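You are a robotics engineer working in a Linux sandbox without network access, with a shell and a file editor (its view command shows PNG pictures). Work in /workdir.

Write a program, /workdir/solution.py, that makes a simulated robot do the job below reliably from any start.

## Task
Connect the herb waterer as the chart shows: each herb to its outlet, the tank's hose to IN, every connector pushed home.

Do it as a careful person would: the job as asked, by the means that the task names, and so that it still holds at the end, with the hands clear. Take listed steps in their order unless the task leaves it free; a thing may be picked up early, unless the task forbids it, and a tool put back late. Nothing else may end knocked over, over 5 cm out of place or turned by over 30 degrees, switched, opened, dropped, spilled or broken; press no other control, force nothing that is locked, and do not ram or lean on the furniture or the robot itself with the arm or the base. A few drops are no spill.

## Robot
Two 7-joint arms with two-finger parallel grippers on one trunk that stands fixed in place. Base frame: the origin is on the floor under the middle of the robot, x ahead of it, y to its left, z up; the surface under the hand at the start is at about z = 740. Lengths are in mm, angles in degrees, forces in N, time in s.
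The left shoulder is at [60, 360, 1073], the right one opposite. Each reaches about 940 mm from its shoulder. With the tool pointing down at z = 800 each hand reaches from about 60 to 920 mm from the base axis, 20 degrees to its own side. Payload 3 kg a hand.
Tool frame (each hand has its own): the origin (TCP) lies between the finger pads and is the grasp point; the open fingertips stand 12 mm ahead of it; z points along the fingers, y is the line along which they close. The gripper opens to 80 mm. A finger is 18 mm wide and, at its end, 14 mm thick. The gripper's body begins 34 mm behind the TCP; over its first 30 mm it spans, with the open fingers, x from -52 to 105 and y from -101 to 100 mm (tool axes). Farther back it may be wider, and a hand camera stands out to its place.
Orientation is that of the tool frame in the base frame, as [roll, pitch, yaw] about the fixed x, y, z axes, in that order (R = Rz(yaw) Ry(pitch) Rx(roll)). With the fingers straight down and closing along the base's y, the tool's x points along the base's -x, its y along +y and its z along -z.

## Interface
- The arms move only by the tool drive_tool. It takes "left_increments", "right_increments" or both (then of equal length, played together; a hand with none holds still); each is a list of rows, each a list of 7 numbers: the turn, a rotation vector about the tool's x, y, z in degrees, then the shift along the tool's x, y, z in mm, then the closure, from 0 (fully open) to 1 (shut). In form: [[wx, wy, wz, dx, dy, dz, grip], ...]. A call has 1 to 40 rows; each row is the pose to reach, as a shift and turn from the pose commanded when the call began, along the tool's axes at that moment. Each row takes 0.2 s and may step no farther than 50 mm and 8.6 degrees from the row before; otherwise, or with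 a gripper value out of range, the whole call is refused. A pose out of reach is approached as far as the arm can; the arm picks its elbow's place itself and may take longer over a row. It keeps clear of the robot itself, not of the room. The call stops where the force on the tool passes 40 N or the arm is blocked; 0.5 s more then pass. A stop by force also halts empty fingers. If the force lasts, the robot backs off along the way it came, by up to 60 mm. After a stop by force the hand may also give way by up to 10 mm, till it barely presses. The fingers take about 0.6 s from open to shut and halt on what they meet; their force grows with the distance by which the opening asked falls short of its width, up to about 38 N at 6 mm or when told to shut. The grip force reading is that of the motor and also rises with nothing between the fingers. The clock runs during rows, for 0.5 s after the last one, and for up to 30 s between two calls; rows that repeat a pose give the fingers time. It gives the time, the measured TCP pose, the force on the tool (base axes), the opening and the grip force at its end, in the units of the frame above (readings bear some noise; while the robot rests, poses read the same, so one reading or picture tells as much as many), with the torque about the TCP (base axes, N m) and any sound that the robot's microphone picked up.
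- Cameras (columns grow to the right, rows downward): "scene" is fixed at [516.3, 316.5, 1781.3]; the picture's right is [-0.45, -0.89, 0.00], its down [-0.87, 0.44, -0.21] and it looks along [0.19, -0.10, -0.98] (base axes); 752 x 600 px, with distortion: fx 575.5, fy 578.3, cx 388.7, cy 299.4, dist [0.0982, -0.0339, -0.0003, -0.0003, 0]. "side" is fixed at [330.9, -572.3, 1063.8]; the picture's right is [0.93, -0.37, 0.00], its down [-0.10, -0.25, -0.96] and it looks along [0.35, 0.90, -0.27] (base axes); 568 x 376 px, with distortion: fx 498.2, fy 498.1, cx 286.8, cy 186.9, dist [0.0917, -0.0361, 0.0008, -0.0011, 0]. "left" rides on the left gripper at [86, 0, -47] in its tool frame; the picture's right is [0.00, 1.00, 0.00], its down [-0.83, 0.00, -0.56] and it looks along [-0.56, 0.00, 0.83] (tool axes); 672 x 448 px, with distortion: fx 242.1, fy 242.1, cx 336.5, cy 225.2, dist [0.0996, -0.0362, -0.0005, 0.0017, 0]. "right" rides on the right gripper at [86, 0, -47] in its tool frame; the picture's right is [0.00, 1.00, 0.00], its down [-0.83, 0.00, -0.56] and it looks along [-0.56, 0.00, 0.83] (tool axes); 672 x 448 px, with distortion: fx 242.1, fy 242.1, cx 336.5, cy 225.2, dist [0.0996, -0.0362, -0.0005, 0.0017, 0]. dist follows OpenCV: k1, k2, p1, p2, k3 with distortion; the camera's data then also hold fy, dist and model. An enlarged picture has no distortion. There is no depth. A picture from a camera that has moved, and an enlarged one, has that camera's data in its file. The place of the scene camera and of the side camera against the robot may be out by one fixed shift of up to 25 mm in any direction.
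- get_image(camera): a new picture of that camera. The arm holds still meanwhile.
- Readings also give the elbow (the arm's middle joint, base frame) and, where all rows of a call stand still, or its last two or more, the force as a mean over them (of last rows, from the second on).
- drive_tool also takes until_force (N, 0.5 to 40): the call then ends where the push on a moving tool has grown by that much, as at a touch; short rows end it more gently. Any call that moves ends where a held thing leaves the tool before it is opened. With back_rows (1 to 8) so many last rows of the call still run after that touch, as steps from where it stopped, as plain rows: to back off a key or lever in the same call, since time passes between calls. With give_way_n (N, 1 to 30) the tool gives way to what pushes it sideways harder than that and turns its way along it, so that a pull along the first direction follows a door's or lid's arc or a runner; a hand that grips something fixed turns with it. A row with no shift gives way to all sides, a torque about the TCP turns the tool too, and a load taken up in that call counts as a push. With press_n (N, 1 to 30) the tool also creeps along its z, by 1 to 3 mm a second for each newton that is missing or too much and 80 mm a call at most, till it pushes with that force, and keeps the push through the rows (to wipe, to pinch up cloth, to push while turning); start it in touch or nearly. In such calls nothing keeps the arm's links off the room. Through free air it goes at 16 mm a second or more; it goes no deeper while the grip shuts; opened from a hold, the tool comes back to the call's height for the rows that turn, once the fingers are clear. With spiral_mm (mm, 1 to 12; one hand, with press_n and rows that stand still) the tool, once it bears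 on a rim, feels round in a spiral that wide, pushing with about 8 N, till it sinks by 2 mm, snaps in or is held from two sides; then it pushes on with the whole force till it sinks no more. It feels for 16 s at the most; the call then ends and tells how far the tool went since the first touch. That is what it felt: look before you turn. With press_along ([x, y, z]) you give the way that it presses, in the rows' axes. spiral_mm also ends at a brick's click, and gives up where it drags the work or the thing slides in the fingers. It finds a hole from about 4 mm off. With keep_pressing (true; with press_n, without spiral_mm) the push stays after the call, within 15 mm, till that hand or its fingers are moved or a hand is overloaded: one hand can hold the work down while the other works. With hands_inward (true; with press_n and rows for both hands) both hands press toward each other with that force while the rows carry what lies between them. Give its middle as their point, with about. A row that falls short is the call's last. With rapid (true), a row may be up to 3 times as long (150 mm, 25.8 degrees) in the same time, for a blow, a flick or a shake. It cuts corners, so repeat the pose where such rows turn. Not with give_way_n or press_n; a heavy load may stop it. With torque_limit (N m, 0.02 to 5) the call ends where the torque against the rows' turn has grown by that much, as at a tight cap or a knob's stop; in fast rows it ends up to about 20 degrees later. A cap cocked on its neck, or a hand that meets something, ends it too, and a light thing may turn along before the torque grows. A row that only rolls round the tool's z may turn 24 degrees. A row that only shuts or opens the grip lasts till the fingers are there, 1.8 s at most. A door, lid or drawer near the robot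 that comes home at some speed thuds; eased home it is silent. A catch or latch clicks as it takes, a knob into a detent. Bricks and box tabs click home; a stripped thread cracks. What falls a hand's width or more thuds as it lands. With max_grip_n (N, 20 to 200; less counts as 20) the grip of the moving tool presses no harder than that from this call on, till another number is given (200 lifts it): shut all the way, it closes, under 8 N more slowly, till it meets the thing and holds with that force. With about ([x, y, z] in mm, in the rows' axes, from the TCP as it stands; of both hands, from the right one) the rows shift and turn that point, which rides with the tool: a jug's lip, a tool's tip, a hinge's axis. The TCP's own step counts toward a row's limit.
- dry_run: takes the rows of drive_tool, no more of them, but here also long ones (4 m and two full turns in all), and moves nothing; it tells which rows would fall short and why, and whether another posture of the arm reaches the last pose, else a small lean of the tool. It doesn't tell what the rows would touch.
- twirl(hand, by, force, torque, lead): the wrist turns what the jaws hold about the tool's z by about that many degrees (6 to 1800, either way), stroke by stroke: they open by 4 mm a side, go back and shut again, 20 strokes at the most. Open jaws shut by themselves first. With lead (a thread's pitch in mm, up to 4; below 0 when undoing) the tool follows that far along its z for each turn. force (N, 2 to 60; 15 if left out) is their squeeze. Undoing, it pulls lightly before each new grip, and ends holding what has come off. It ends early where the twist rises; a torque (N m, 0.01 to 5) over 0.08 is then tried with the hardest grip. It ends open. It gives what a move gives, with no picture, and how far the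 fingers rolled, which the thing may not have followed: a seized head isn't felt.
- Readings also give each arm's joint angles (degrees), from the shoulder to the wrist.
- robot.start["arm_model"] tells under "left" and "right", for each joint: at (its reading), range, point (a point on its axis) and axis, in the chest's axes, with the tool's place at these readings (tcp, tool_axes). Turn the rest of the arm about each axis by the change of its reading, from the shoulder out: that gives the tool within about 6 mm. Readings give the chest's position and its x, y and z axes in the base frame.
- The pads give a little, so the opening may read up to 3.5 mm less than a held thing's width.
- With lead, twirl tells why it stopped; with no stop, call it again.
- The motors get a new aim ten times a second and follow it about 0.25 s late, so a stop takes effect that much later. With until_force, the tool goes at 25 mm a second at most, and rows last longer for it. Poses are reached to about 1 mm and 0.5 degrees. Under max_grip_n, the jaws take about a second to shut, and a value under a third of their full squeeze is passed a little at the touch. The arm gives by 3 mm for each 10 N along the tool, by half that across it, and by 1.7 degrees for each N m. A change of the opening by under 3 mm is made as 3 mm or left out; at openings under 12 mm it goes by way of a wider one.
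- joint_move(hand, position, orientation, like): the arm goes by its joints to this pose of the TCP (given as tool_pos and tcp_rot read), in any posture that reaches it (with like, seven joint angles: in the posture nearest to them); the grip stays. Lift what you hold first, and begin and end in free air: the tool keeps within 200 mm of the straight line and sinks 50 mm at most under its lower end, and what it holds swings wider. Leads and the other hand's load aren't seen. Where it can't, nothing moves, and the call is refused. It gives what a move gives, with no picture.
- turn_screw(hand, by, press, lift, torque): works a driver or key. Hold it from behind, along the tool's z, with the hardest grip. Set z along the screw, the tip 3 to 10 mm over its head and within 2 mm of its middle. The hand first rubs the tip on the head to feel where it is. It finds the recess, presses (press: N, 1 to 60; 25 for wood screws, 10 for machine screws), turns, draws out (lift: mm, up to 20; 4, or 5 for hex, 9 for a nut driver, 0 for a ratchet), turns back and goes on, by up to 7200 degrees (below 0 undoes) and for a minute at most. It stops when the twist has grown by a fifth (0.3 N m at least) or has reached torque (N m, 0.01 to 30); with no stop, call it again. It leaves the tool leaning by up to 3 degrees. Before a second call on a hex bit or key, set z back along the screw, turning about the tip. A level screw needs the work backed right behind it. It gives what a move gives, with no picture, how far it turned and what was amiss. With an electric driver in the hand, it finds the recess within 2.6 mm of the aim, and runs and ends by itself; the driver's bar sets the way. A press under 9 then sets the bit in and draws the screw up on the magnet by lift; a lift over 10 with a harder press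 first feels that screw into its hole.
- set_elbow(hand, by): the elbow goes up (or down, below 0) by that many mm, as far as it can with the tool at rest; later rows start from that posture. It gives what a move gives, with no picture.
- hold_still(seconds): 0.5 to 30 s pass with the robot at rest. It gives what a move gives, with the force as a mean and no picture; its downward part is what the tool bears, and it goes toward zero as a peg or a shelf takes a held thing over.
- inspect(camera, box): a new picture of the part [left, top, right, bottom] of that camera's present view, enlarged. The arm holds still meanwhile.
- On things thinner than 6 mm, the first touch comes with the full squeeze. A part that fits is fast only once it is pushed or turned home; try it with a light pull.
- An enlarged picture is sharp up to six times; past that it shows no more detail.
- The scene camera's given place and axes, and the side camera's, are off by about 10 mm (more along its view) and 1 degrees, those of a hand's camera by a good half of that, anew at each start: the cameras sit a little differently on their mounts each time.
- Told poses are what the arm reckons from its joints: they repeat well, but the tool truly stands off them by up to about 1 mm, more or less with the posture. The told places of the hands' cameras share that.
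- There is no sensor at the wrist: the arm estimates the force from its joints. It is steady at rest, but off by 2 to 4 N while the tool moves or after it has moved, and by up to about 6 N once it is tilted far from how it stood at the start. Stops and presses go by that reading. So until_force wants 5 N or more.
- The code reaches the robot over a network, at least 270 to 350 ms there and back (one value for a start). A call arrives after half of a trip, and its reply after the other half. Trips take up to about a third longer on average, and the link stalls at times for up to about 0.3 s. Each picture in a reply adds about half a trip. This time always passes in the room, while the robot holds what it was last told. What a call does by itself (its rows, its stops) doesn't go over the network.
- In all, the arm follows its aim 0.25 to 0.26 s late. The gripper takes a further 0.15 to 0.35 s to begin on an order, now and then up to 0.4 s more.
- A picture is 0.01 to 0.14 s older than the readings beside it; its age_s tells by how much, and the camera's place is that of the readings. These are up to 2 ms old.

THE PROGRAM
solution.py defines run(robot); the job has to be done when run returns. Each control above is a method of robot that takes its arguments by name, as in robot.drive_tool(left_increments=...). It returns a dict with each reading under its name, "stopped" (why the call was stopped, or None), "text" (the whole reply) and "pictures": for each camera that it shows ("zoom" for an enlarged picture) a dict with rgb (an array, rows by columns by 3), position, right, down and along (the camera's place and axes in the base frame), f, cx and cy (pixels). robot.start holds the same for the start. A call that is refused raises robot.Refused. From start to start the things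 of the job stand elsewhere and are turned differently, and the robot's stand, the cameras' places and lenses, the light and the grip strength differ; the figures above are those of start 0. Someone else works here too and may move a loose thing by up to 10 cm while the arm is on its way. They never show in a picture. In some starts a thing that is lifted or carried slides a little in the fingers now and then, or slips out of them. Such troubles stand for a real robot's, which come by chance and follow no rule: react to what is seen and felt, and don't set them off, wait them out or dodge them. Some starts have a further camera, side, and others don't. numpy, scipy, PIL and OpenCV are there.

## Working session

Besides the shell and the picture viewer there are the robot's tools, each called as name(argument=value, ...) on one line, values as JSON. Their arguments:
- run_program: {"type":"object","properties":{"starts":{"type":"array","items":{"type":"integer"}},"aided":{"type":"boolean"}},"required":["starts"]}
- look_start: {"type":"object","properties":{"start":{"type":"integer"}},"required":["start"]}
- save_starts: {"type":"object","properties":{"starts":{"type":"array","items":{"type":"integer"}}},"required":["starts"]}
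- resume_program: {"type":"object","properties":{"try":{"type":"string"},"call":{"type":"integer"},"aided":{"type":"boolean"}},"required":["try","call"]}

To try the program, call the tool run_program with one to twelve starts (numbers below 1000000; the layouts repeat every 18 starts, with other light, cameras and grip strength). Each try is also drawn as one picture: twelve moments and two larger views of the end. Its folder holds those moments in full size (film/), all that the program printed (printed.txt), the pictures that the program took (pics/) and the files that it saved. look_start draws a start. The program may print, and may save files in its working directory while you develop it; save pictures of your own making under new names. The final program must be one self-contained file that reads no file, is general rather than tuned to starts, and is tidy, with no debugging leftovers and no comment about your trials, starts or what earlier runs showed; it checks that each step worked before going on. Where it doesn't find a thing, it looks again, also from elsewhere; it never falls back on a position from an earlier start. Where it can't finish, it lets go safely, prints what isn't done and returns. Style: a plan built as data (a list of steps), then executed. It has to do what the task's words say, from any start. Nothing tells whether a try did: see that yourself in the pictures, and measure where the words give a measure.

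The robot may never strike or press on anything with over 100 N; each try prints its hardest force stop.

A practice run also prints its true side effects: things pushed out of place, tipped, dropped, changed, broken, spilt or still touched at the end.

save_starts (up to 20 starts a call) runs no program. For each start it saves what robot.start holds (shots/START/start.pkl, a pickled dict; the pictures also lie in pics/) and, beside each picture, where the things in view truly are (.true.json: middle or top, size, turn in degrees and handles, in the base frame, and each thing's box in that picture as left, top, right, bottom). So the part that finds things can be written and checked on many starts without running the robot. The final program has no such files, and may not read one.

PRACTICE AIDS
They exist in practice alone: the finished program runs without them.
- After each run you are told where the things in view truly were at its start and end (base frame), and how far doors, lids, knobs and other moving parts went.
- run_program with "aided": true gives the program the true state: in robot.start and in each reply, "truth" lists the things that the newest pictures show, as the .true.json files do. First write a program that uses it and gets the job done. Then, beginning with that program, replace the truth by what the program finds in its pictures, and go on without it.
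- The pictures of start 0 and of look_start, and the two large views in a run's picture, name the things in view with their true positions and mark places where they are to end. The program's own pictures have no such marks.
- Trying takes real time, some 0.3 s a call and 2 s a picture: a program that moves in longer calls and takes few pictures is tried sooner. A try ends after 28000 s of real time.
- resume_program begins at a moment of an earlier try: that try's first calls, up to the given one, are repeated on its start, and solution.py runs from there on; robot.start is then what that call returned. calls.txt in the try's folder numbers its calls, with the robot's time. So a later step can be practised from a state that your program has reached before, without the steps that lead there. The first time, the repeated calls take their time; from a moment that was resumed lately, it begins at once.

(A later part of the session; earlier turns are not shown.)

```bash
cd /workdir && cat src/p3_chart.py src/p4_conn.py src/p5_survey.py
```

```text
# ------------------------------------------------------------------- chart

def tint(rgb, colour):
    """How green or blue each pixel is: above 0 on a thing of that colour."""
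    red, green, blue = np.moveaxis(rgb.astype(np.float32), -1, 0)
    if colour == "green":
        return (green - np.maximum(red, blue)) / (green + 40) - 0.06
    return (blue - np.maximum(red, 0.9 * green)) / (blue + 40) - 0.2


def words_in(strip, focus):
    """The words in a strip that holds one line of print, left to right, each as its middle column and
    its shape. The slice `focus` tells columns where print is sure to be."""
    grey = cv2.GaussianBlur(strip[..., 1].astype(np.float32), (0, 0), 0.8)
    ink = np.abs(grey - np.median(grey[:, focus]))
    level = 0.5 * np.percentile(ink[len(ink) // 4:-len(ink) // 4, focus], 97)
    _, parts, boxes, _ = cv2.connectedComponentsWithStats((ink > level).astype(np.uint8))
    letters = [part for part, (_, top, _, height, _) in enumerate(boxes)
               if top > 0 and top + height < len(ink) and height > 0.2 * len(ink)]
    if not letters:
        raise Trouble("a line of print is not legible")
    inked = np.isin(parts, letters)
    columns = np.flatnonzero(inked.any(axis=0))
    words = []
    for word in np.split(columns, np.flatnonzero(np.diff(columns) > 0.36 * np.median(boxes[letters, 3])) + 1):
        lines = np.flatnonzero(inked[:, word].any(axis=1))
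        shape = np.minimum(ink, 2 * level)[lines[0]:lines[-1] + 1, word[0]:word[-1] + 1]
        shape = cv2.GaussianBlur(cv2.resize(shape, (72, 24), interpolation=cv2.INTER_AREA), (0, 0), 1.3).ravel()
        words.append((word.mean(), unit(shape - shape.mean())))
    return words


def word_near(strip, column):
    words = words_in(strip, slice(max(column - 40, 0), column + 40))
    return min(words, key=lambda word: abs(word[0] - column))[1]


def read_label(views, socket, left):
    """The shape of the word over a socket whose box's front runs this way."""
    grid = plane_grid(socket + 50 * left + 38 * UP, -left, -UP, 100, 29, 0.4)
    view = max(views, key=lambda view: view.shows(grid[::8, ::8]).mean())
    return word_near(view.resample(grid), grid.shape[1] // 2)


def chart_symbols(rgb):
    """The ends of the chart's tube symbols, two green blocks joined by a black line, top to bottom."""
    _, _, boxes, middles = cv2.connectedComponentsWithStats((tint(rgb, "green") > 0.1).astype(np.uint8))
    blocks = [(middle, width) for (_, _, width, height, area), middle in zip(boxes[1:], middles[1:])
              if area > max(20, 0.7 * width * height)]
    value = rgb.max(axis=2)
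    pairs = []
    for left, width in blocks:
        for right, _ in blocks:
            if 3 * width < right[0] - left[0] < 7 * width and abs(right[1] - left[1]) < 0.3 * width:
                across = np.linspace(left, right, 9)[2:-2, None] + np.outer(np.linspace(-0.4, 0.4, 15), [0, width])
                profile = sample(value, across)
                if np.all(profile.min(axis=1) < 0.7 * profile.max(axis=1)):
                    pairs.append([left, right])
    return np.array(sorted(pairs, key=lambda pair: pair[0][1]))


def chart_words(view):
    """The shapes of the words that the chart joins: (herb, outlet) for each tube, and the hose's inlet."""
    rgb = cv2.rotate(view.rgb, cv2.ROTATE_180)
    symbols = chart_symbols(rgb)
    if 2 * len(symbols) + 1 != SOCKET_COUNT:
        raise Trouble("the chart is not in plain sight")
    pitch, left, right = 72, 340, 512
    ideal = np.array([[(column, pitch * (line + 1.5)) for column in (left, right)] for line in range(len(symbols))])
    warp, _ = cv2.findHomography(symbols.reshape(-1, 2), ideal.reshape(-1, 2))
    sheet = cv2.warpPerspective(rgb, warp, (right + 320, pitch * (len(symbols) + 3)), borderMode=cv2.BORDER_REPLICATE)
    blue = (tint(sheet[:, right - 12:right + 12], "blue") > 0).mean(axis=1) > 0.7
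    if not blue.any():
        raise Trouble("the chart's line for the hose is not in plain sight")

    def strip(middle):
        return sheet[max(int(middle) - pitch // 2, 0):int(middle) + pitch // 2]

    tubes = [(word_near(strip(middle)[:, :left - 30], left - 190),
              words_in(strip(middle)[:, right + 30:], slice(20, 180))[-1][1]) for middle in ideal[:, 0, 1]]
    return tubes, word_near(strip(np.median(np.flatnonzero(blue)))[:, right + 30:], 50)


def read_chart(chart_view, label_views, row):
    """The sockets that the chart joins: (pot, outlet) for each tube, and the hose's inlet."""
    tubes, inlet = chart_words(chart_view)
    words = np.array([word for pair in tubes for word in pair] + [inlet])
    runs = unit(-np.diff(row.sockets, axis=0) * [1, 1, 0])
    likeness = np.array([np.max([words @ read_label(label_views, socket, left) for left in runs[max(k - 1, 0):k + 1]], axis=0)
                         for k, socket in enumerate(row.sockets)]).T
    _, sockets = linear_sum_assignment(likeness, maximize=True)
    if np.sum((sockets != likeness.argmax(axis=1)) | (likeness.max(axis=1) < 0.55)) > 1:
        raise Trouble("the chart's words do not match the labels")
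    return [tuple(pair) for pair in sockets[:-1].reshape(-1, 2).tolist()], int(sockets[-1])


# -------------------------------------------------------------- connectors

# A connector's outline as (place along its axis, half its width): an eight-sided body and a boot.
BODY = [(-13.8, 6.3), (-12.5, 7.5), (12.3, 7.5), (14.0, 6.7)]
BOOT = [(-22.0, 3.7), (-13.8, 4.5)]
FRONT, TAIL, PIN_LENGTH, HALF_WIDTH = 14.0, -22.0, 8.0, 7.5
TUBE_RADIUS = 3.0


@dataclass(eq=False)
class Connector:
    """The pose of a connector: the middle of its body and the way its pin points."""
    colour: str
    position: np.ndarray
    yaw: float
    pitch: float = 0.0
    roll: float = 0.0

    @property
    def axis(self):
        return heading(self.yaw, self.pitch)

    def point(self, along):
        return self.position + along * self.axis

    def hulls(self):
        """The corners of the body and those of the boot."""
        turn = Rotation.from_euler("ZYX", [self.yaw, -self.pitch, self.roll + 22.5], degrees=True).as_matrix()
        octagon = ring(1 / np.cos(np.pi / 8), 8)
        return [self.position + np.vstack([np.column_stack([np.full(8, along), half * octagon])
                                           for along, half in part]) @ turn.T for part in (BODY, BOOT)]


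def outlines(connector, view):
    """The convex outlines of body and boot in a picture, as corners and outward normals."""
    result = []
    for hull in connector.hulls():
        pixels = view.project(hull)
        corners = pixels[cv2.convexHull(pixels.astype(np.float32), returnPoints=False)[:, 0]]
        sides = np.roll(corners, -1, axis=0) - corners
        result.append((corners, sides[:, ::-1] * [1, -1] / np.maximum(np.linalg.norm(sides, axis=1), 1e-9)[:, None]))
    return result


def outside_by(shapes, pixels):
    """How far pixels lie outside the outlines; below 0 inside."""
    return np.min([(pixels @ normals.T - (corners * normals).sum(axis=1)).max(axis=1)
                   for corners, normals in shapes], axis=0)


def find_edges(connector, view, tints, reach):
    """Where the colour really ends near the connector's outline, at which of these places something
    dark or a glare may hide the rest of it, and how many places were tried."""
    scale, shapes = view.scale_at(connector.position), outlines(connector, view)
    points, normals = [], []
    for corners, outward in shapes:
        for start, end, normal in zip(corners, np.roll(corners, -1, axis=0), outward):
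            count = int(np.linalg.norm(end - start) / scale + 0.5)
            points += [start + (end - start) * (k + 0.5) / count for k in range(count)]
            normals += [normal] * count
    points, normals = np.array(points), np.array(normals)
    free = outside_by(shapes, points) > -0.1 * scale
    points, normals = points[free], normals[free]
    offsets = np.linspace(-reach, reach, 41) * scale
    profiles = sample(tints, points[:, None] + offsets[None, :, None] * normals[:, None])
    ends = (profiles[:, :-1] > 0) & (profiles[:, 1:] <= 0)
    nearest = np.where(ends, np.abs(offsets[:-1]), np.inf).argmin(axis=1)
    each = np.arange(len(points))
    before, after = profiles[each, nearest], profiles[each, nearest + 1]
    shift = offsets[nearest] + (offsets[1] - offsets[0]) * before / np.maximum(before - after, 1e-6)
    edges = points + shift[:, None] * normals
    kept = ends.any(axis=1) & np.all((edges > 2) & (edges < view.size - 3), axis=1)
    if connector.colour == "blue":
        hose = view.project([connector.point(TAIL - back) for back in range(0, 12)])
        kept &= np.linalg.norm(edges[:, None] - hose, axis=2).min(axis=1) > (TUBE_RADIUS + 2.5) * scale
    value = view.rgb.max(axis=2)
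    beyond = sample(value, edges + normals * max(scale, 2.5))
    within = np.median(sample(value, edges - normals * 1.5 * scale))
    across = normals * max(0.6 * scale, 2.5)
    fades = sample(tints, edges - across) - sample(tints, edges + across) < 0.1
    return edges[kept], ((beyond < 0.45 * within) | fades)[kept], len(points)


def root_of_tube(connector, view):
    """The pixel where the top of its black tube leaves a green connector that is seen from behind, or None."""
    heights, asides = np.arange(8.0, -9.0, -0.1), np.linspace(-1, 1, 5)
    points = connector.point(TAIL) + heights[:, None, None] * UP + asides[:, None] * heading(connector.yaw + 90)
    green = tint(view.resample(points).mean(axis=1), "green") > 0.02
    ends = np.flatnonzero((np.cumsum(green) > 15) & ~green)
    return view.project(points[ends[0]].mean(axis=0)) if connector.colour == "green" and len(ends) else None


def fit_connector(guess, views, slack, reach=4.0, root=None):
    """The connector's pose that fits its outline in the views, and its tube's root in the first, and
    the part of the outline that agrees. `slack` tells how far it may be from the guess: along and
    across its axis, in height, and in yaw, pitch and roll."""
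    ahead = heading(guess.yaw)
    frame = np.array([ahead, np.cross(UP, ahead), UP])

    def moved(change):
        return Connector(guess.colour, guess.position + change[:3] @ frame,
                         *(np.array([guess.yaw, guess.pitch, guess.roll]) + change[3:]))

    views = [view for view in views if view.shows(guess.position)]
    if not views:
        return guess, 0.0
    tints = [tint(cv2.GaussianBlur(view.rgb, (0, 0), 0.7), guess.colour) for view in views]
    change, agreeing = np.zeros(6), 0.0
    for width in (reach, reach, 2.0, 1.5):
        found = [find_edges(moved(change), view, image, width) for view, image in zip(views, tints)]

        def misses(trial, found=found):
            parts = []
            for view, (edges, hidden, _) in zip(views, found):
                miss = outside_by(outlines(moved(trial), view), edges) / view.scale_at(guess.position)
                parts.append(np.where(hidden & (miss < 0), 0.15 * miss, miss))
            if root is not None:
                top = moved(trial).point(TAIL) + 0.9 * TUBE_RADIUS * UP
                parts.append(5.0 * (views[0].project(top) - root)[1:] / views[0].scale_at(top))
            return np.concatenate(parts)

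        change = least_squares(lambda trial: np.concatenate([misses(trial), 0.5 * trial / slack]), change,
                               loss="soft_l1", f_scale=0.3, x_scale=[1, 1, 1, 4, 4, 8], max_nfev=12).x
        agreeing = np.sum(np.abs(misses(change)) < 0.8) / sum(tried for *_, tried in found)
    return moved(change), float(agreeing)


def gap_at_socket(view, home):
    """How far a connector stands off its socket, seen from above, and where that socket is; None if it
    is not in the socket. The gap shows as a wider band of the socket's dark disc over its front edge."""
    socket, beside = home.point(FRONT), heading(home.yaw + 90)
    heights, asides = np.arange(40.0, -40.0, -0.1), np.arange(-20.0, 20.0, 0.25)
    patch = view.resample(socket + heights[:, None, None] * UP + asides[:, None] * beside)
    _, parts = cv2.connectedComponents((tint(cv2.blur(patch, (5, 11)), home.colour) > 0.03).astype(np.uint8))
    sizes = np.bincount(parts[250:650, 50:110].ravel(), minlength=2)[1:]
    if sizes.max() < 2000:
        return None
    body = parts == sizes.argmax() + 1
    top = np.flatnonzero(body.sum(axis=1) > 16)[0]
    middle = int(np.clip(np.nonzero(body[top:top + 70])[1].mean(), 8, len(asides) - 9))
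    arc = ring(1.0, 36)[20:35] / [0.25, 0.1]
    centres = np.stack(np.meshgrid(middle + np.arange(-12, 13, 2), top + np.arange(-40, 110, 2)), -1).reshape(-1, 1, 2)
    inner, outer = (sample(cv2.blur(patch.max(axis=2), (3, 7)).astype(np.float32), centres + radius * arc).mean(axis=1)
                    for radius in (SOCKET_RADIUS - 1, SOCKET_RADIUS + 1))
    disc = (outer - inner).argmax()
    if inner[disc] > 0.55 * outer[disc]:
        return None
    slopes = ndimage.gaussian_filter1d(patch[:, middle - 8:middle + 9].mean(axis=1), 4, axis=0, order=1)
    first = max(centres[disc, 0, 1] - int(10 * SOCKET_RADIUS) - 12, 0)
    rim = first + slopes[first:first + 25].sum(axis=1).argmin()
    first = max(rim + 15, top - 15)
    front = first + (slopes[:, 1 if home.colour == "green" else 2] - slopes[:, 0])[first:first + 100].argmax()
    sight = socket + heights[rim] * UP + asides[middle] * beside - view.position
    place = view.position + sight * (socket[2] + SOCKET_RADIUS - view.position[2]) / sight[2] - SOCKET_RADIUS * UP
    sight = place - view.position
    band = (heights[rim] - heights[front]) * (sight @ home.axis) / ((socket - view.position) @ home.axis)
    return (band - SOCKET_RADIUS + BODY[-1][1] + 0.1) * (sight @ home.axis) / -sight[2], place


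# ------------------------------------------------------------------ survey

class Survey:
    """The table in front of the sockets as a map, 1 mm a pixel, made of views from one place."""

    def __init__(self, views, row, plugged):
        self.views, self.row, self.eye = views, row, views[0].position
        self.grid = plane_grid(row.point(-20, 580, TUBE_RADIUS), -row.left, -row.inward, 1160, 380, 1.0)
        self.rgb, self.seen = mosaic(views, self.grid)
        self.dark, self.middles = tube_maps(self.rgb)
        out, along, _ = np.moveaxis(row.measure(self.grid), -1, 0)
        self.edge = self.find_edge()
        bluish = (tint(cv2.blur(self.rgb, (3, 3)), "blue") > -0.17) & (out < 130) & (along < row.measure(row.sockets[-1])[1])
        tank = cv2.morphologyEx((bluish & self.seen).astype(np.uint8), cv2.MORPH_OPEN, disc_kernel(12))
        self.tank = np.column_stack([out[tank > 0], along[tank > 0]])
        self.blue = (tint(self.rgb, "blue") > 0.1) & (tank == 0)
        self.on_table = (self.seen & (out > row.front_at(along) + 2) & (out < self.edge + 15)
                         & (cv2.dilate(tank, disc_kernel(6)) == 0))
        self.beyond = self.seen & (out > self.edge + 2)
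        self.connectors = self.spot("green", plugged)
        if all(connector.colour != "blue" for connector in plugged):
            self.connectors += self.spot("blue", plugged)[:1]
        self.cords = (self.dark > 0.8) | self.blue
        for connector in self.connectors:
            self.cords &= (self.dark > 0.8) | (cv2.dilate(self.silhouette(connector), disc_kernel(2)) == 0)

    def find_edge(self):
        """How far out the table ends: the strongest change of colour that runs all along the row."""
        first = 200
        profile = np.median(self.rgb[first:-20, 200:-200].astype(np.float32), axis=1)
        line = first + np.abs(ndimage.gaussian_filter1d(profile, 1.5, axis=0, order=1)).sum(axis=1).argmax()
        return self.row.measure(self.grid[line, 0])[0]

    def cords_at(self, points):
        """How many of these points lie under a tube or the hose."""
        columns, lines = np.round(self.pixels(points)).astype(int).T
        return int(self.cords[np.clip(lines, 0, len(self.cords) - 1), np.clip(columns, 0, self.cords.shape[1] - 1)].sum())

    def is_crossed(self, connector):
        """Whether a tube lies over a connector, and so is raised beside it."""
        return self.cords_at([connector.point(along) + HALF_WIDTH * UP for along in np.arange(-11, 12)]) >= 3

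    def pixels(self, points):
        """Where points appear in the map."""
        rays = np.asarray(points) - self.eye
        points = self.eye + rays * (self.grid[0, 0, 2] - self.eye[2]) / rays[..., 2:]
        return (points - self.grid[0, 0]) @ np.array([-self.row.left, -self.row.inward]).T

    def points(self, pixels, height=TUBE_RADIUS):
        """The points so high over the table that appear at these pixels."""
        rays = self.grid[0, 0] + np.asarray(pixels) @ [-self.row.left, -self.row.inward] - self.eye
        return self.eye + rays * (self.row.table + height - self.eye[2]) / rays[..., 2:]

    def silhouette(self, connector, corner=(0, 0), shape=None):
        """The connector's shape in the map, or in the part of it with this corner and shape."""
        image = np.zeros(shape or self.seen.shape, np.uint8)
        for hull in connector.hulls():
            corners = np.round(16 * (self.pixels(hull) - corner)).astype(np.int32)
            cv2.fillConvexPoly(image, cv2.convexHull(corners), 1, shift=4)
        return image

    def spot(self, colour, plugged):
        """The loose connectors of a colour, the plainest first."""
        coloured = (tint(cv2.GaussianBlur(self.rgb, (0, 0), 0.7), colour) > 0) & self.on_table
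        covered = (self.dark > 0.5) | (cv2.dilate(self.blue.astype(np.uint8), disc_kernel(1)) > 0) & (colour != "blue")
        evidence = np.where(coloured, 1.0, np.where(covered, 0.0, -1.0)).astype(np.float32)
        for connector in plugged:
            evidence[cv2.dilate(self.silhouette(connector), disc_kernel(4)) > 0] = 0.0
        evidence, found = np.pad(evidence, 60, constant_values=-1.0), []
        crowding = cv2.blur((evidence > 0).astype(np.float32), (13, 13))
        while crowding.max() > 0.45 and len(found) < SOCKET_COUNT + 3:
            line, column = np.unravel_index(crowding.argmax(), crowding.shape)
            match, guess = self.best_template(colour, evidence[line - 60:line + 61, column - 60:column + 61],
                                              np.array([column, line]) - 60)
            crowding[line - 6:line + 7, column - 6:column + 7] = 0.0
            if match < 0.42:
                continue
            connector, agreeing = fit_connector(guess, self.sharpest(guess.position), [3, 3, 0.2, 8, 2, 3])
            connector = connector if agreeing > 0.35 else guess
            explained = np.pad(cv2.dilate(self.silhouette(connector), disc_kernel(1)), 60) > 0
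            evidence[explained], crowding[explained] = -0.3, 0.0
            found.append((match, connector))
        return [connector for _, connector in sorted(found, key=lambda entry: -entry[0])]

    def best_template(self, colour, evidence, pixel):
        """The lying connector that best explains the evidence round a pixel of the map, and how well."""
        best = (-1.0, None)
        for yaw in range(0, 360, 10):
            trial = Connector(colour, self.points(pixel, HALF_WIDTH), yaw)
            body = self.silhouette(trial, pixel - 42, (85, 85))
            template = ((1.25 * body - 0.25 * cv2.dilate(body, disc_kernel(2))) / body.sum()).astype(np.float32)
            _, match, _, place = cv2.minMaxLoc(cv2.matchTemplate(evidence, template, cv2.TM_CCORR))
            trial.position = self.points(pixel + np.array(place) - 18, HALF_WIDTH)
            if colour == "green":
                behind, ahead = (sample(self.dark, self.pixels([trial.point(way * along) for along in range(25, 36)]))
                                 for way in (-1, 1))
                match += 0.12 * (behind.mean() - ahead.mean())
            if match > best[0]:
                best = (match, trial)
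        return best

    def sharpest(self, point):
        """The best view of a point, in a list; an empty one if there is none."""
        views = [view for view in self.views if view.shows(point, 30 * view.scale_at(point))]
        return sorted(views, key=lambda view: view.focal[0])[-1:]


def tube_maps(rgb):
    """How much each pixel looks like black tube, and like the sheen along its middle, from 0 to 1."""
    smooth = cv2.GaussianBlur(rgb, (0, 0), 0.7)
    value = smooth.max(axis=2)
    surround = cv2.blur(cv2.morphologyEx(value, cv2.MORPH_CLOSE, disc_kernel(16)), (9, 9)).astype(np.float32)
    dark = np.clip((0.5 - value / (surround + 1)) / 0.22, 0.0, 1.0).astype(np.float32)
    inside = np.minimum(cv2.GaussianBlur(dark, (0, 0), 1.3) / 0.85, 1.0)
    ridge = cv2.morphologyEx(smooth[..., 2], cv2.MORPH_TOPHAT, disc_kernel(2)) / (0.03 * surround + 1)
    return dark, inside * (0.9 + 0.1 * np.minimum(ridge, 1.0))
```

```bash
cd /workdir && cat src/p5_trace.py src/p7_plan.py
```

```text
# ------------------------------------------------------------------- tubes

TUBE_LENGTH, HOSE_LENGTH = 554.0, 400.0
STRIDE = 5.0
TURNS = np.radians([0, -3, 3, -7, 7, -12, 12, -19, 19, -28, 28])
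NO_PATH = 90.0


def thin_out(points, ways, costs):
    """The states of a search to go on with: the cheapest, but not so many from one place that a
    bundle of tubes could crowd out the branches that leave it."""
    def cells(states, size, angle):
        return np.round(np.column_stack([points[states, :2] / size, ways[states] / angle])).astype(np.int64) @ [1 << 32, 1 << 16, 1]

    order = np.argsort(costs)
    order = order[costs[order] < costs[order[0]] + 25]
    order = order[np.sort(np.unique(cells(order, 1.5, 0.1), return_index=True)[1])]
    regions = cells(order, 8.0, 0.5)
    grouped = np.argsort(regions, kind="stable")
    ranks = np.empty(len(order))
    ranks[grouped] = np.arange(len(order)) - np.searchsorted(regions[grouped], regions[grouped])
    return order[np.argsort(costs[order] + 0.7 * ranks)[:700]]


def spread_along(survey, likeness, start):
    """A beam search along the tube behind a connector. It pays for leaving the black and for bending,
    and yields its places, bearings (in radians), costs and history at each stride."""
    raised = start.position[2] - survey.row.table - TUBE_RADIUS
    places = start.point(TAIL)[None, :2] + np.outer([0, -1.5, 1.5], heading(start.yaw + 90)[:2])
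    ways, costs, history = np.full(3, np.radians(start.yaw + 180)), np.zeros(3), []
    falling_for, height = 20.0 + 2.8 * raised, raised
    for count in range(1, int((TUBE_LENGTH + 45) / STRIDE)):
        lower = raised * (0.5 + 0.5 * np.cos(np.pi * min(count * STRIDE / falling_for, 1.0)))
        stride, height = np.sqrt(STRIDE ** 2 - (height - lower) ** 2), lower
        parents = np.repeat(np.arange(len(ways)), len(TURNS))
        turns = np.tile(TURNS, len(ways))
        ways = ways[parents] + turns
        steps = stride * np.column_stack([np.cos(ways), np.sin(ways)])
        points = np.column_stack([places[parents] + steps, np.full(len(ways), survey.row.table + TUBE_RADIUS + height)])
        halfway = points - np.column_stack([steps / 2, np.zeros(len(ways))])
        black = sample(likeness, survey.pixels(np.stack([halfway, points]))).mean(axis=0)
        costs = costs[parents] + 2.5 * (1 - black) + 5.0 * turns ** 2
        kept = thin_out(points, ways, costs)
        places, ways, costs = points[kept, :2], ways[kept], costs[kept]
        history.append((points[kept], parents[kept]))
        yield places, ways, costs, history


def follow_tube(survey, start, goals, likeness):
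    """For each goal the cost and the points of the likeliest tube of the known length from the start's
    boot to the goal's."""
    leeway = 4.0 + 0.2 * (start.position[2] - survey.row.table - TUBE_RADIUS)
    best = [(NO_PATH, None)] * len(goals)
    for places, ways, costs, history in spread_along(survey, likeness, start):
        length = len(history) * STRIDE
        for index, goal in enumerate(goals if length >= TUBE_LENGTH - 50 else ()):
            gaps = goal.point(TAIL)[:2] - places
            ahead, beside = gaps @ goal.axis[:2], gaps @ heading(goal.yaw + 90)[:2]
            totals = (costs + (beside / 3) ** 2 + (np.maximum(np.abs(ahead) - 4, 0) / 2) ** 2
                      + (wrap(np.degrees(ways) - goal.yaw) / 20) ** 2 + ((length + ahead - TUBE_LENGTH) / leeway) ** 2)
            if totals.min() < best[index][0]:
                best[index] = (totals.min(), path_to(totals.argmin(), history))
    return best


def first_stretch(survey, connector):
    """The points of the tube or hose behind a connector, as far as can be told without its other end."""
    likeness = survey.middles if connector.colour == "green" else cv2.blur(survey.blue.astype(np.float32), (5, 5))
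    return path_to(0, next(islice(spread_along(survey, likeness, connector), 44, None))[-1])


def hanging_tube(survey, other_ends):
    """The points, from the table's edge on, of the tube that joins one of these ends to a connector
    that is seen to hang over the edge, or None."""
    green = (tint(cv2.GaussianBlur(survey.rgb, (0, 0), 0.7), "green") > 0.05) & survey.beyond
    crowding = cv2.GaussianBlur(green.astype(np.float32), (0, 0), 3.0)
    if crowding.max() < 0.4:
        return None
    hanging = survey.points(np.array(np.unravel_index(crowding.argmax(), crowding.shape)[::-1]))
    least, path = NO_PATH, None
    for end in other_ends:
        for _, ways, costs, history in spread_along(survey, survey.middles, end):
            points = history[-1][0]
            gaps = hanging - points
            totals = (costs - 0.15 * len(history) + np.linalg.norm(gaps, axis=1) / 20
                      + (wrap(np.degrees(np.arctan2(gaps[:, 1], gaps[:, 0]) - ways)) / 40) ** 2)
            totals[survey.row.measure(points)[:, 0] < survey.edge - 5] = np.inf
            if totals.min() < least:
                least, path = totals.min(), path_to(totals.argmin(), history)[::-1]
    return None if path is None else path[survey.row.measure(path)[:, 0] < survey.edge]


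def reach_of(row, one, other, length=TUBE_LENGTH):
    """How far out from the front a tube reaches that bows outward between two points."""
    (out, along, _), (other_out, other_along, _) = row.measure([one, other])
    chord = max(np.hypot(out - other_out, along - other_along), 1.0)
    bulge = 0.43 * np.sqrt(max(length ** 2 - chord ** 2, 0.0)) * abs(along - other_along) / chord
    parts = np.linspace(0, 1, 21)
    return np.max(out + (other_out - out) * parts + 4 * bulge * parts * (1 - parts))


def path_to(state, history):
    path = []
    for points, parents in reversed(history):
        path.append(points[state])
        state = parents[state]
    return np.array(path[::-1])


@dataclass(eq=False)
class Tube:
    """Two connectors that seem joined, how sure that is, and the tube's points from the first on."""
    ends: tuple
    sureness: float
    path: np.ndarray

    @property
    def points(self):
        return np.vstack([self.ends[0].position, self.path, self.ends[1].position])

    def other_end(self, end):
        return self.ends[self.ends[0] is end]

    def path_from(self, end):
        return self.path if end is self.ends[0] else self.path[::-1]


def pairings(indices):
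    """All ways to pair an even number of indices."""
    if not indices:
        return [[]]
    first, rest = indices[0], indices[1:]
    return [[(first, other)] + more for other in rest for more in pairings([k for k in rest if k != other])]


def recognise(earlier, present):
    """For each earlier connector the index of the present one that it is, and how sure that is."""
    def unlikeness(a, b):
        moved = np.linalg.norm(a.position - b.position) / 4 + abs(wrap(a.yaw - b.yaw)) / 12
        return 4.0 * np.log1p(moved ** 2)

    costs = np.array([[unlikeness(a, b) for b in present] + [40.0] * len(earlier) for a in earlier])
    rows, columns = linear_sum_assignment(costs)
    known = {}
    for index, match in zip(rows, columns):
        if match < len(present):
            barred = costs.copy()
            barred[index, match] = 1e3
            known[earlier[index]] = match, barred[linear_sum_assignment(barred)].sum() - costs[rows, columns].sum()
    return known


def find_tubes(survey, ends, expected, earlier_tubes):
    """Pairs the ends by the tubes that are seen now, and by which of them were joined before. Where
    fewer ends are seen than expected, stand-ins take the places of the missing ones."""
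    likeness = survey.middles.copy()
    for connector in survey.connectors:
        likeness = np.maximum(likeness, np.float32(0.6) * cv2.dilate(survey.silhouette(connector), disc_kernel(2)))
    seen, count = len(ends), max(expected, len(ends) + len(ends) % 2)
    costs, paths = np.full((count, count), NO_PATH), {}
    for a, start in enumerate(ends[:-1]):
        for b, (cost, path) in enumerate(follow_tube(survey, start, ends[a + 1:], likeness), a + 1):
            costs[a, b], paths[a, b] = cost, np.zeros((0, 3)) if path is None else path
    costs = 12.0 * np.log1p((costs - min(costs.min(), 35.0)) / 8.0)
    costs[:seen, seen:], costs[seen:] = 8.0, 0.0
    known = recognise([end for tube in earlier_tubes for end in tube.ends], ends) if earlier_tubes and ends else {}
    for tube in earlier_tubes:
        found = sorted(known[end] for end in tube.ends if end in known)
        if found:
            partner = found[1][0] if len(found) == 2 else slice(seen, None)
            costs[found[0][0], partner] -= min(tube.sureness / 2, 20.0 * len(found), *(sure for _, sure in found))
    ways = np.array(pairings(list(range(count))))
    totals = costs[ways[..., 0], ways[..., 1]].sum(axis=1)
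    tubes = []
    for a, b in ways[totals.argmin()]:
        if b < seen:
            without = totals[~np.all(ways == (a, b), axis=2).any(axis=1)]
            tubes.append(Tube((ends[a], ends[b]), without.min(initial=totals.min() + NO_PATH) - totals.min(), paths[a, b]))
    return tubes


# -------------------------------------------------------------------- plan

# In each round a step gets so many moves, and so many that fail; the job gets so many failures in all.
ROUNDS, MOVES, FAILURES, ALL_FAILURES = 3, 16, 4, 14
# A tube's second end that is less sure than this to be the right one is moved and traced anew, so many times.
SURE, DOUBTS = 12.0, 3


@dataclass(eq=False)
class Step:
    """One connection: the sockets that the ends of one tube, or the hose's one end, go into."""
    name: str
    colour: str
    sockets: tuple
    moves: int = 0
    failures: int = 0
    doubts: int = 0

    @property
    def is_given_up(self):
        return self.moves >= MOVES or self.failures >= FAILURES

    def give_new_chance(self):
        self.moves, self.failures = min(self.moves, MOVES - 5), min(self.failures, FAILURES - 2)

    def other_socket(self, socket):
        return self.sockets[-1 - self.sockets.index(socket)]

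    def is_plugged(self, worker):
        return all(socket in worker.plugged for socket in self.sockets)

    def boots(self, worker):
        return [worker.home_of(socket, self.colour).point(TAIL) for socket in self.sockets]


def make_plan(pairs, inlet):
    """A step for each line of the chart, with its sockets from left to right."""
    pots = sorted(pot for pot, _ in pairs)
    outlets = sorted(outlet for _, outlet in pairs)
    return [*(Step(f"pot {pots.index(pot) + 1} to outlet {outlets.index(outlet) + 1} (from the left)",
                   "green", tuple(sorted((pot, outlet)))) for pot, outlet in pairs),
            Step("the tank's hose to IN", "blue", (inlet,))]


class Outlook:
    """Weighs the orders of the steps, and the tubes to use for them, by where their loops will lie:
    a loop should neither bury a connector that is still loose nor sweep a tube off the table.
    Places are given as (out, along)."""

    def __init__(self, worker, survey, plan):
        self.worker, self.survey, self.row, self.plan = worker, survey, worker.row, plan
        self.loops = {step: self.loop_of(step) for step in plan}
        self.hindrance, self.beginning = cache(self.hindrance), cache(self.beginning)
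        self.sweeps, self.best = cache(self.sweeps), cache(self.best)

    def flat(self, points):
        return self.row.measure(points)[..., :2]

    def loop_of(self, step):
        ends, length = step.boots(self.worker), TUBE_LENGTH
        if step.colour == "blue":
            ends, length = [*ends, self.row.point(30, self.flat(self.row.sockets[-1])[1] - 130, 0)], HOSE_LENGTH
        (out, along), (_, other_along) = self.flat(ends)
        angles = np.linspace(0, np.pi, 80)
        return np.column_stack([out + (reach_of(self.row, *ends, length) - out) * np.sin(angles),
                                along + (other_along - along) * (1 - np.cos(angles)) / 2])

    def beginning(self, step, tube):
        """The drawback of the better end to begin with, that end and its socket."""
        if step.colour == "blue":
            return 0.0, tube.ends[0], step.sockets[0]
        choices = []
        ends = sorted(tube.ends, key=lambda end: -end.position @ self.row.left)
        for end, socket, boot in zip(ends, step.sockets, step.boots(self.worker)):
            lying = tube.other_end(end).point(TAIL)
            overhang = max(reach_of(self.row, boot, lying, TUBE_LENGTH - 40) - self.survey.edge + 15, 0)
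            upset = abs(np.linalg.norm(lying - boot) - (TUBE_LENGTH - 50))
            choices.append((3 * overhang + 0.1 * upset, end, socket))
        return min(choices, key=lambda choice: choice[0])

    def hindrance(self, step, tube, earlier):
        """How much an earlier step's loop would cover the tube's ends where they are to be taken, and
        how much it would hook the tube when its last end is carried back along it."""
        loop, (_, first, socket) = self.loops[earlier], self.beginning(step, tube)
        anchor, goal = self.flat(self.row.sockets[[socket, step.other_socket(socket)]])[:, 1]
        places = self.flat([first.position, tube.other_end(first).position])
        places[1, 1] = np.clip(places[1, 1], anchor - TUBE_LENGTH + 75, anchor + TUBE_LENGTH - 75)
        raked = np.maximum(places, [CARRY_OUT, -np.inf])
        gaps = np.linalg.norm(np.stack([places, raked])[:, :, None] - loop, axis=3).min(axis=(0, 2))
        out, along = self.flat(tube.points).T
        depth = np.interp(along, loop[::-1, 1], loop[::-1, 0], -np.inf, -np.inf) - out
        passed = depth[(along - places[1, 1]) * (along - goal) < 0]
        hooked = np.clip((passed.max() + 15) / 80, 0, 1) if np.any(passed < 15) else 0.0
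        if "blue" in (step.colour, earlier.colour):
            return 1.5 * np.clip((45 - gaps) / 25, 0, 1), 120 * hooked
        return np.clip((45 - gaps) / 25, 0, 1), 12 * hooked + 25 * (max(depth.max(), 0) / 150) ** 2

    def sweeps(self, step, tube, other):
        """The drawback of this tube's loop pushing another tube toward the table's edge."""
        loop, own = self.loops[step], self.flat(tube.points)
        out, along = self.flat(other.points).T
        outside = out > np.interp(along, *own[np.argsort(own[:, 1])].T[::-1]) - 10
        if "blue" in (step.colour, other.ends[0].colour) or not np.any(
                outside & (along < loop[0, 1] + 100) & (along > loop[-1, 1] - 100)):
            return 0.0
        return 200.0 if loop[:, 0].max() > self.survey.edge - 40 else 3.0

    def best(self, steps, tubes):
        """The least drawback of making these steps with these tubes, and the steps in that order with their tubes."""
        earlier = [step for step in self.plan if step not in steps and (step.is_plugged(self.worker) or not step.is_given_up)]
        choices = []
        for step, tube in product(steps, tubes):
            if step.colour == tube.ends[0].colour:
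                hindrances = [self.hindrance(step, tube, each) for each in earlier]
                covered = sum((cover for cover, _ in hindrances), np.zeros(2))
                later, order = self.best(tuple(each for each in steps if each is not step),
                                         tuple(each for each in tubes if each is not tube))
                drawback = (self.beginning(step, tube)[0] + 15 * np.sum(covered + covered ** 2)
                            + sum(hook for _, hook in hindrances)
                            + sum(self.sweeps(step, tube, other) for other in tubes if other is not tube)
                            + 0.5 * len(tubes) * max(15 - tube.sureness, 0))
                choices.append((drawback + later, [(step, tube), *order]))
        return min(choices, key=lambda choice: choice[0], default=(0.0, []))


def pending(worker, plan):
    """The steps that are still to be worked on, any that is begun first."""
    steps = [step for step in plan if not step.is_plugged(worker) and not step.is_given_up]
    return sorted(steps, key=lambda step: not set(step.sockets) & set(worker.plugged))


def next_move(worker, survey, plan):
    """The step to go on with, its connector and its socket."""
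    steps = pending(worker, plan)
    for socket in set(steps[0].sockets) & set(worker.plugged):
        done = worker.plugged[socket]
        tube = worker.tube_of(done)
        if not tube or tube.other_end(done) not in survey.connectors:
            raise Trouble("the tube's other end is not in sight")
        return steps[0], tube.other_end(done), steps[0].other_socket(socket)
    hoses = [Tube((end, end), NO_PATH, first_stretch(survey, end)) for end in survey.connectors if end.colour == "blue"]
    outlook = Outlook(worker, survey, plan)
    drawback, order = outlook.best(tuple(steps), (*worker.loose_tubes(survey), *hoses))
    if not order:
        raise Trouble("no loose tube is in sight")
    note("ORDER", round(drawback), [(step.sockets, round(worker.row.measure(tube.points)[:, 0].mean())) for step, tube in order])
    return order[0][0], *outlook.beginning(*order[0])[1:]


def look_round(worker, plan):
    """Surveys the table; gives None instead if something had to be put right first."""
    survey = worker.survey([socket for step in plan if step.colour == "green" and not step.is_plugged(worker)
                            for socket in step.sockets])
    return None if worker.push_tank_back(survey) or worker.push_box_back() or worker.haul_in(survey) else survey


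def advance(worker, survey, step, connector, socket):
    """Plugs a connector in and sees that it is home, or else makes that possible and safe."""
    if connector.colour == "green" and worker.clear_edge(survey, connector):
        return
    grip, tube = worker.direct_grip(connector, socket, survey), worker.tube_of(connector)
    if grip and tube and tube.sureness < SURE and step.other_socket(socket) in worker.plugged and step.doubts < DOUBTS:
        step.doubts += 1
        if worker.move_aside(connector, worker.any_grips(connector, survey), survey, socket, least=70.0):
            return
    if grip is None:
        worker.make_ready(connector, socket, survey)
        return
    home = worker.plug(grip, socket)
    if tube:
        tube.ends = tuple(home if end is connector else end for end in tube.ends)
    worker.seat(socket)


def recover(worker, step, trouble):
    print(f"{step.name}: {trouble}")
    step.failures += 1
    with suppress(Trouble):
        worker.let_go(worker.active)


def connect(worker, plan):
    """Works on the steps until they are plugged or given up."""
    while pending(worker, plan) and sum(step.failures for step in plan) < ALL_FAILURES:
        step = pending(worker, plan)[0]
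        try:
            survey = look_round(worker, plan)
            if survey:
                step, connector, socket = next_move(worker, survey, plan)
                note("MOVE", step.name[:17], socket, worker.row.measure(connector.position), round(connector.yaw), worker.tube_of(connector) and round(worker.tube_of(connector).sureness), [round(t.sureness) for t in worker.tubes], len(survey.connectors), survey.edge)
                advance(worker, survey, step, connector, socket)
        except Trouble as trouble:
            recover(worker, step, trouble)
        step.moves += 1
        if step.is_plugged(worker):
            ends = {worker.plugged[socket] for socket in step.sockets}
            worker.tubes = [tube for tube in worker.tubes if not ends & set(tube.ends)]
            for other in plan:
                other.give_new_chance()


def is_home(worker, step):
    """Checks a step's connectors, and pushes one again that has come loose."""
    try:
        for socket in step.sockets:
            if socket in worker.plugged:
                worker.seat(socket)
    except Trouble as trouble:
        recover(worker, step, trouble)
        return False
    return step.is_plugged(worker)


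def execute(worker, plan):
    """Makes the connections and then checks every one; gives the steps that are not done."""
    for _ in range(ROUNDS):
        connect(worker, plan)
        left_over = [step for step in plan if not is_home(worker, step)]
        if not left_over or sum(step.failures for step in plan) >= ALL_FAILURES:
            break
        plan = [replace(step, moves=0, failures=0) for step in plan]
    return left_over


def run(robot):
    worker = Worker(robot)
    try:
        worker.find_sockets()
        pairs, inlet = worker.read_chart()
        left_over = execute(worker, make_plan(pairs, inlet))
        print("Not done: " + "; ".join(step.name for step in left_over) if left_over else "All connectors are home.")
    except Trouble as trouble:
        print(f"Not done: {trouble}")
    for arm in worker.arms:
        with suppress(Trouble):
            worker.park(arm)
```

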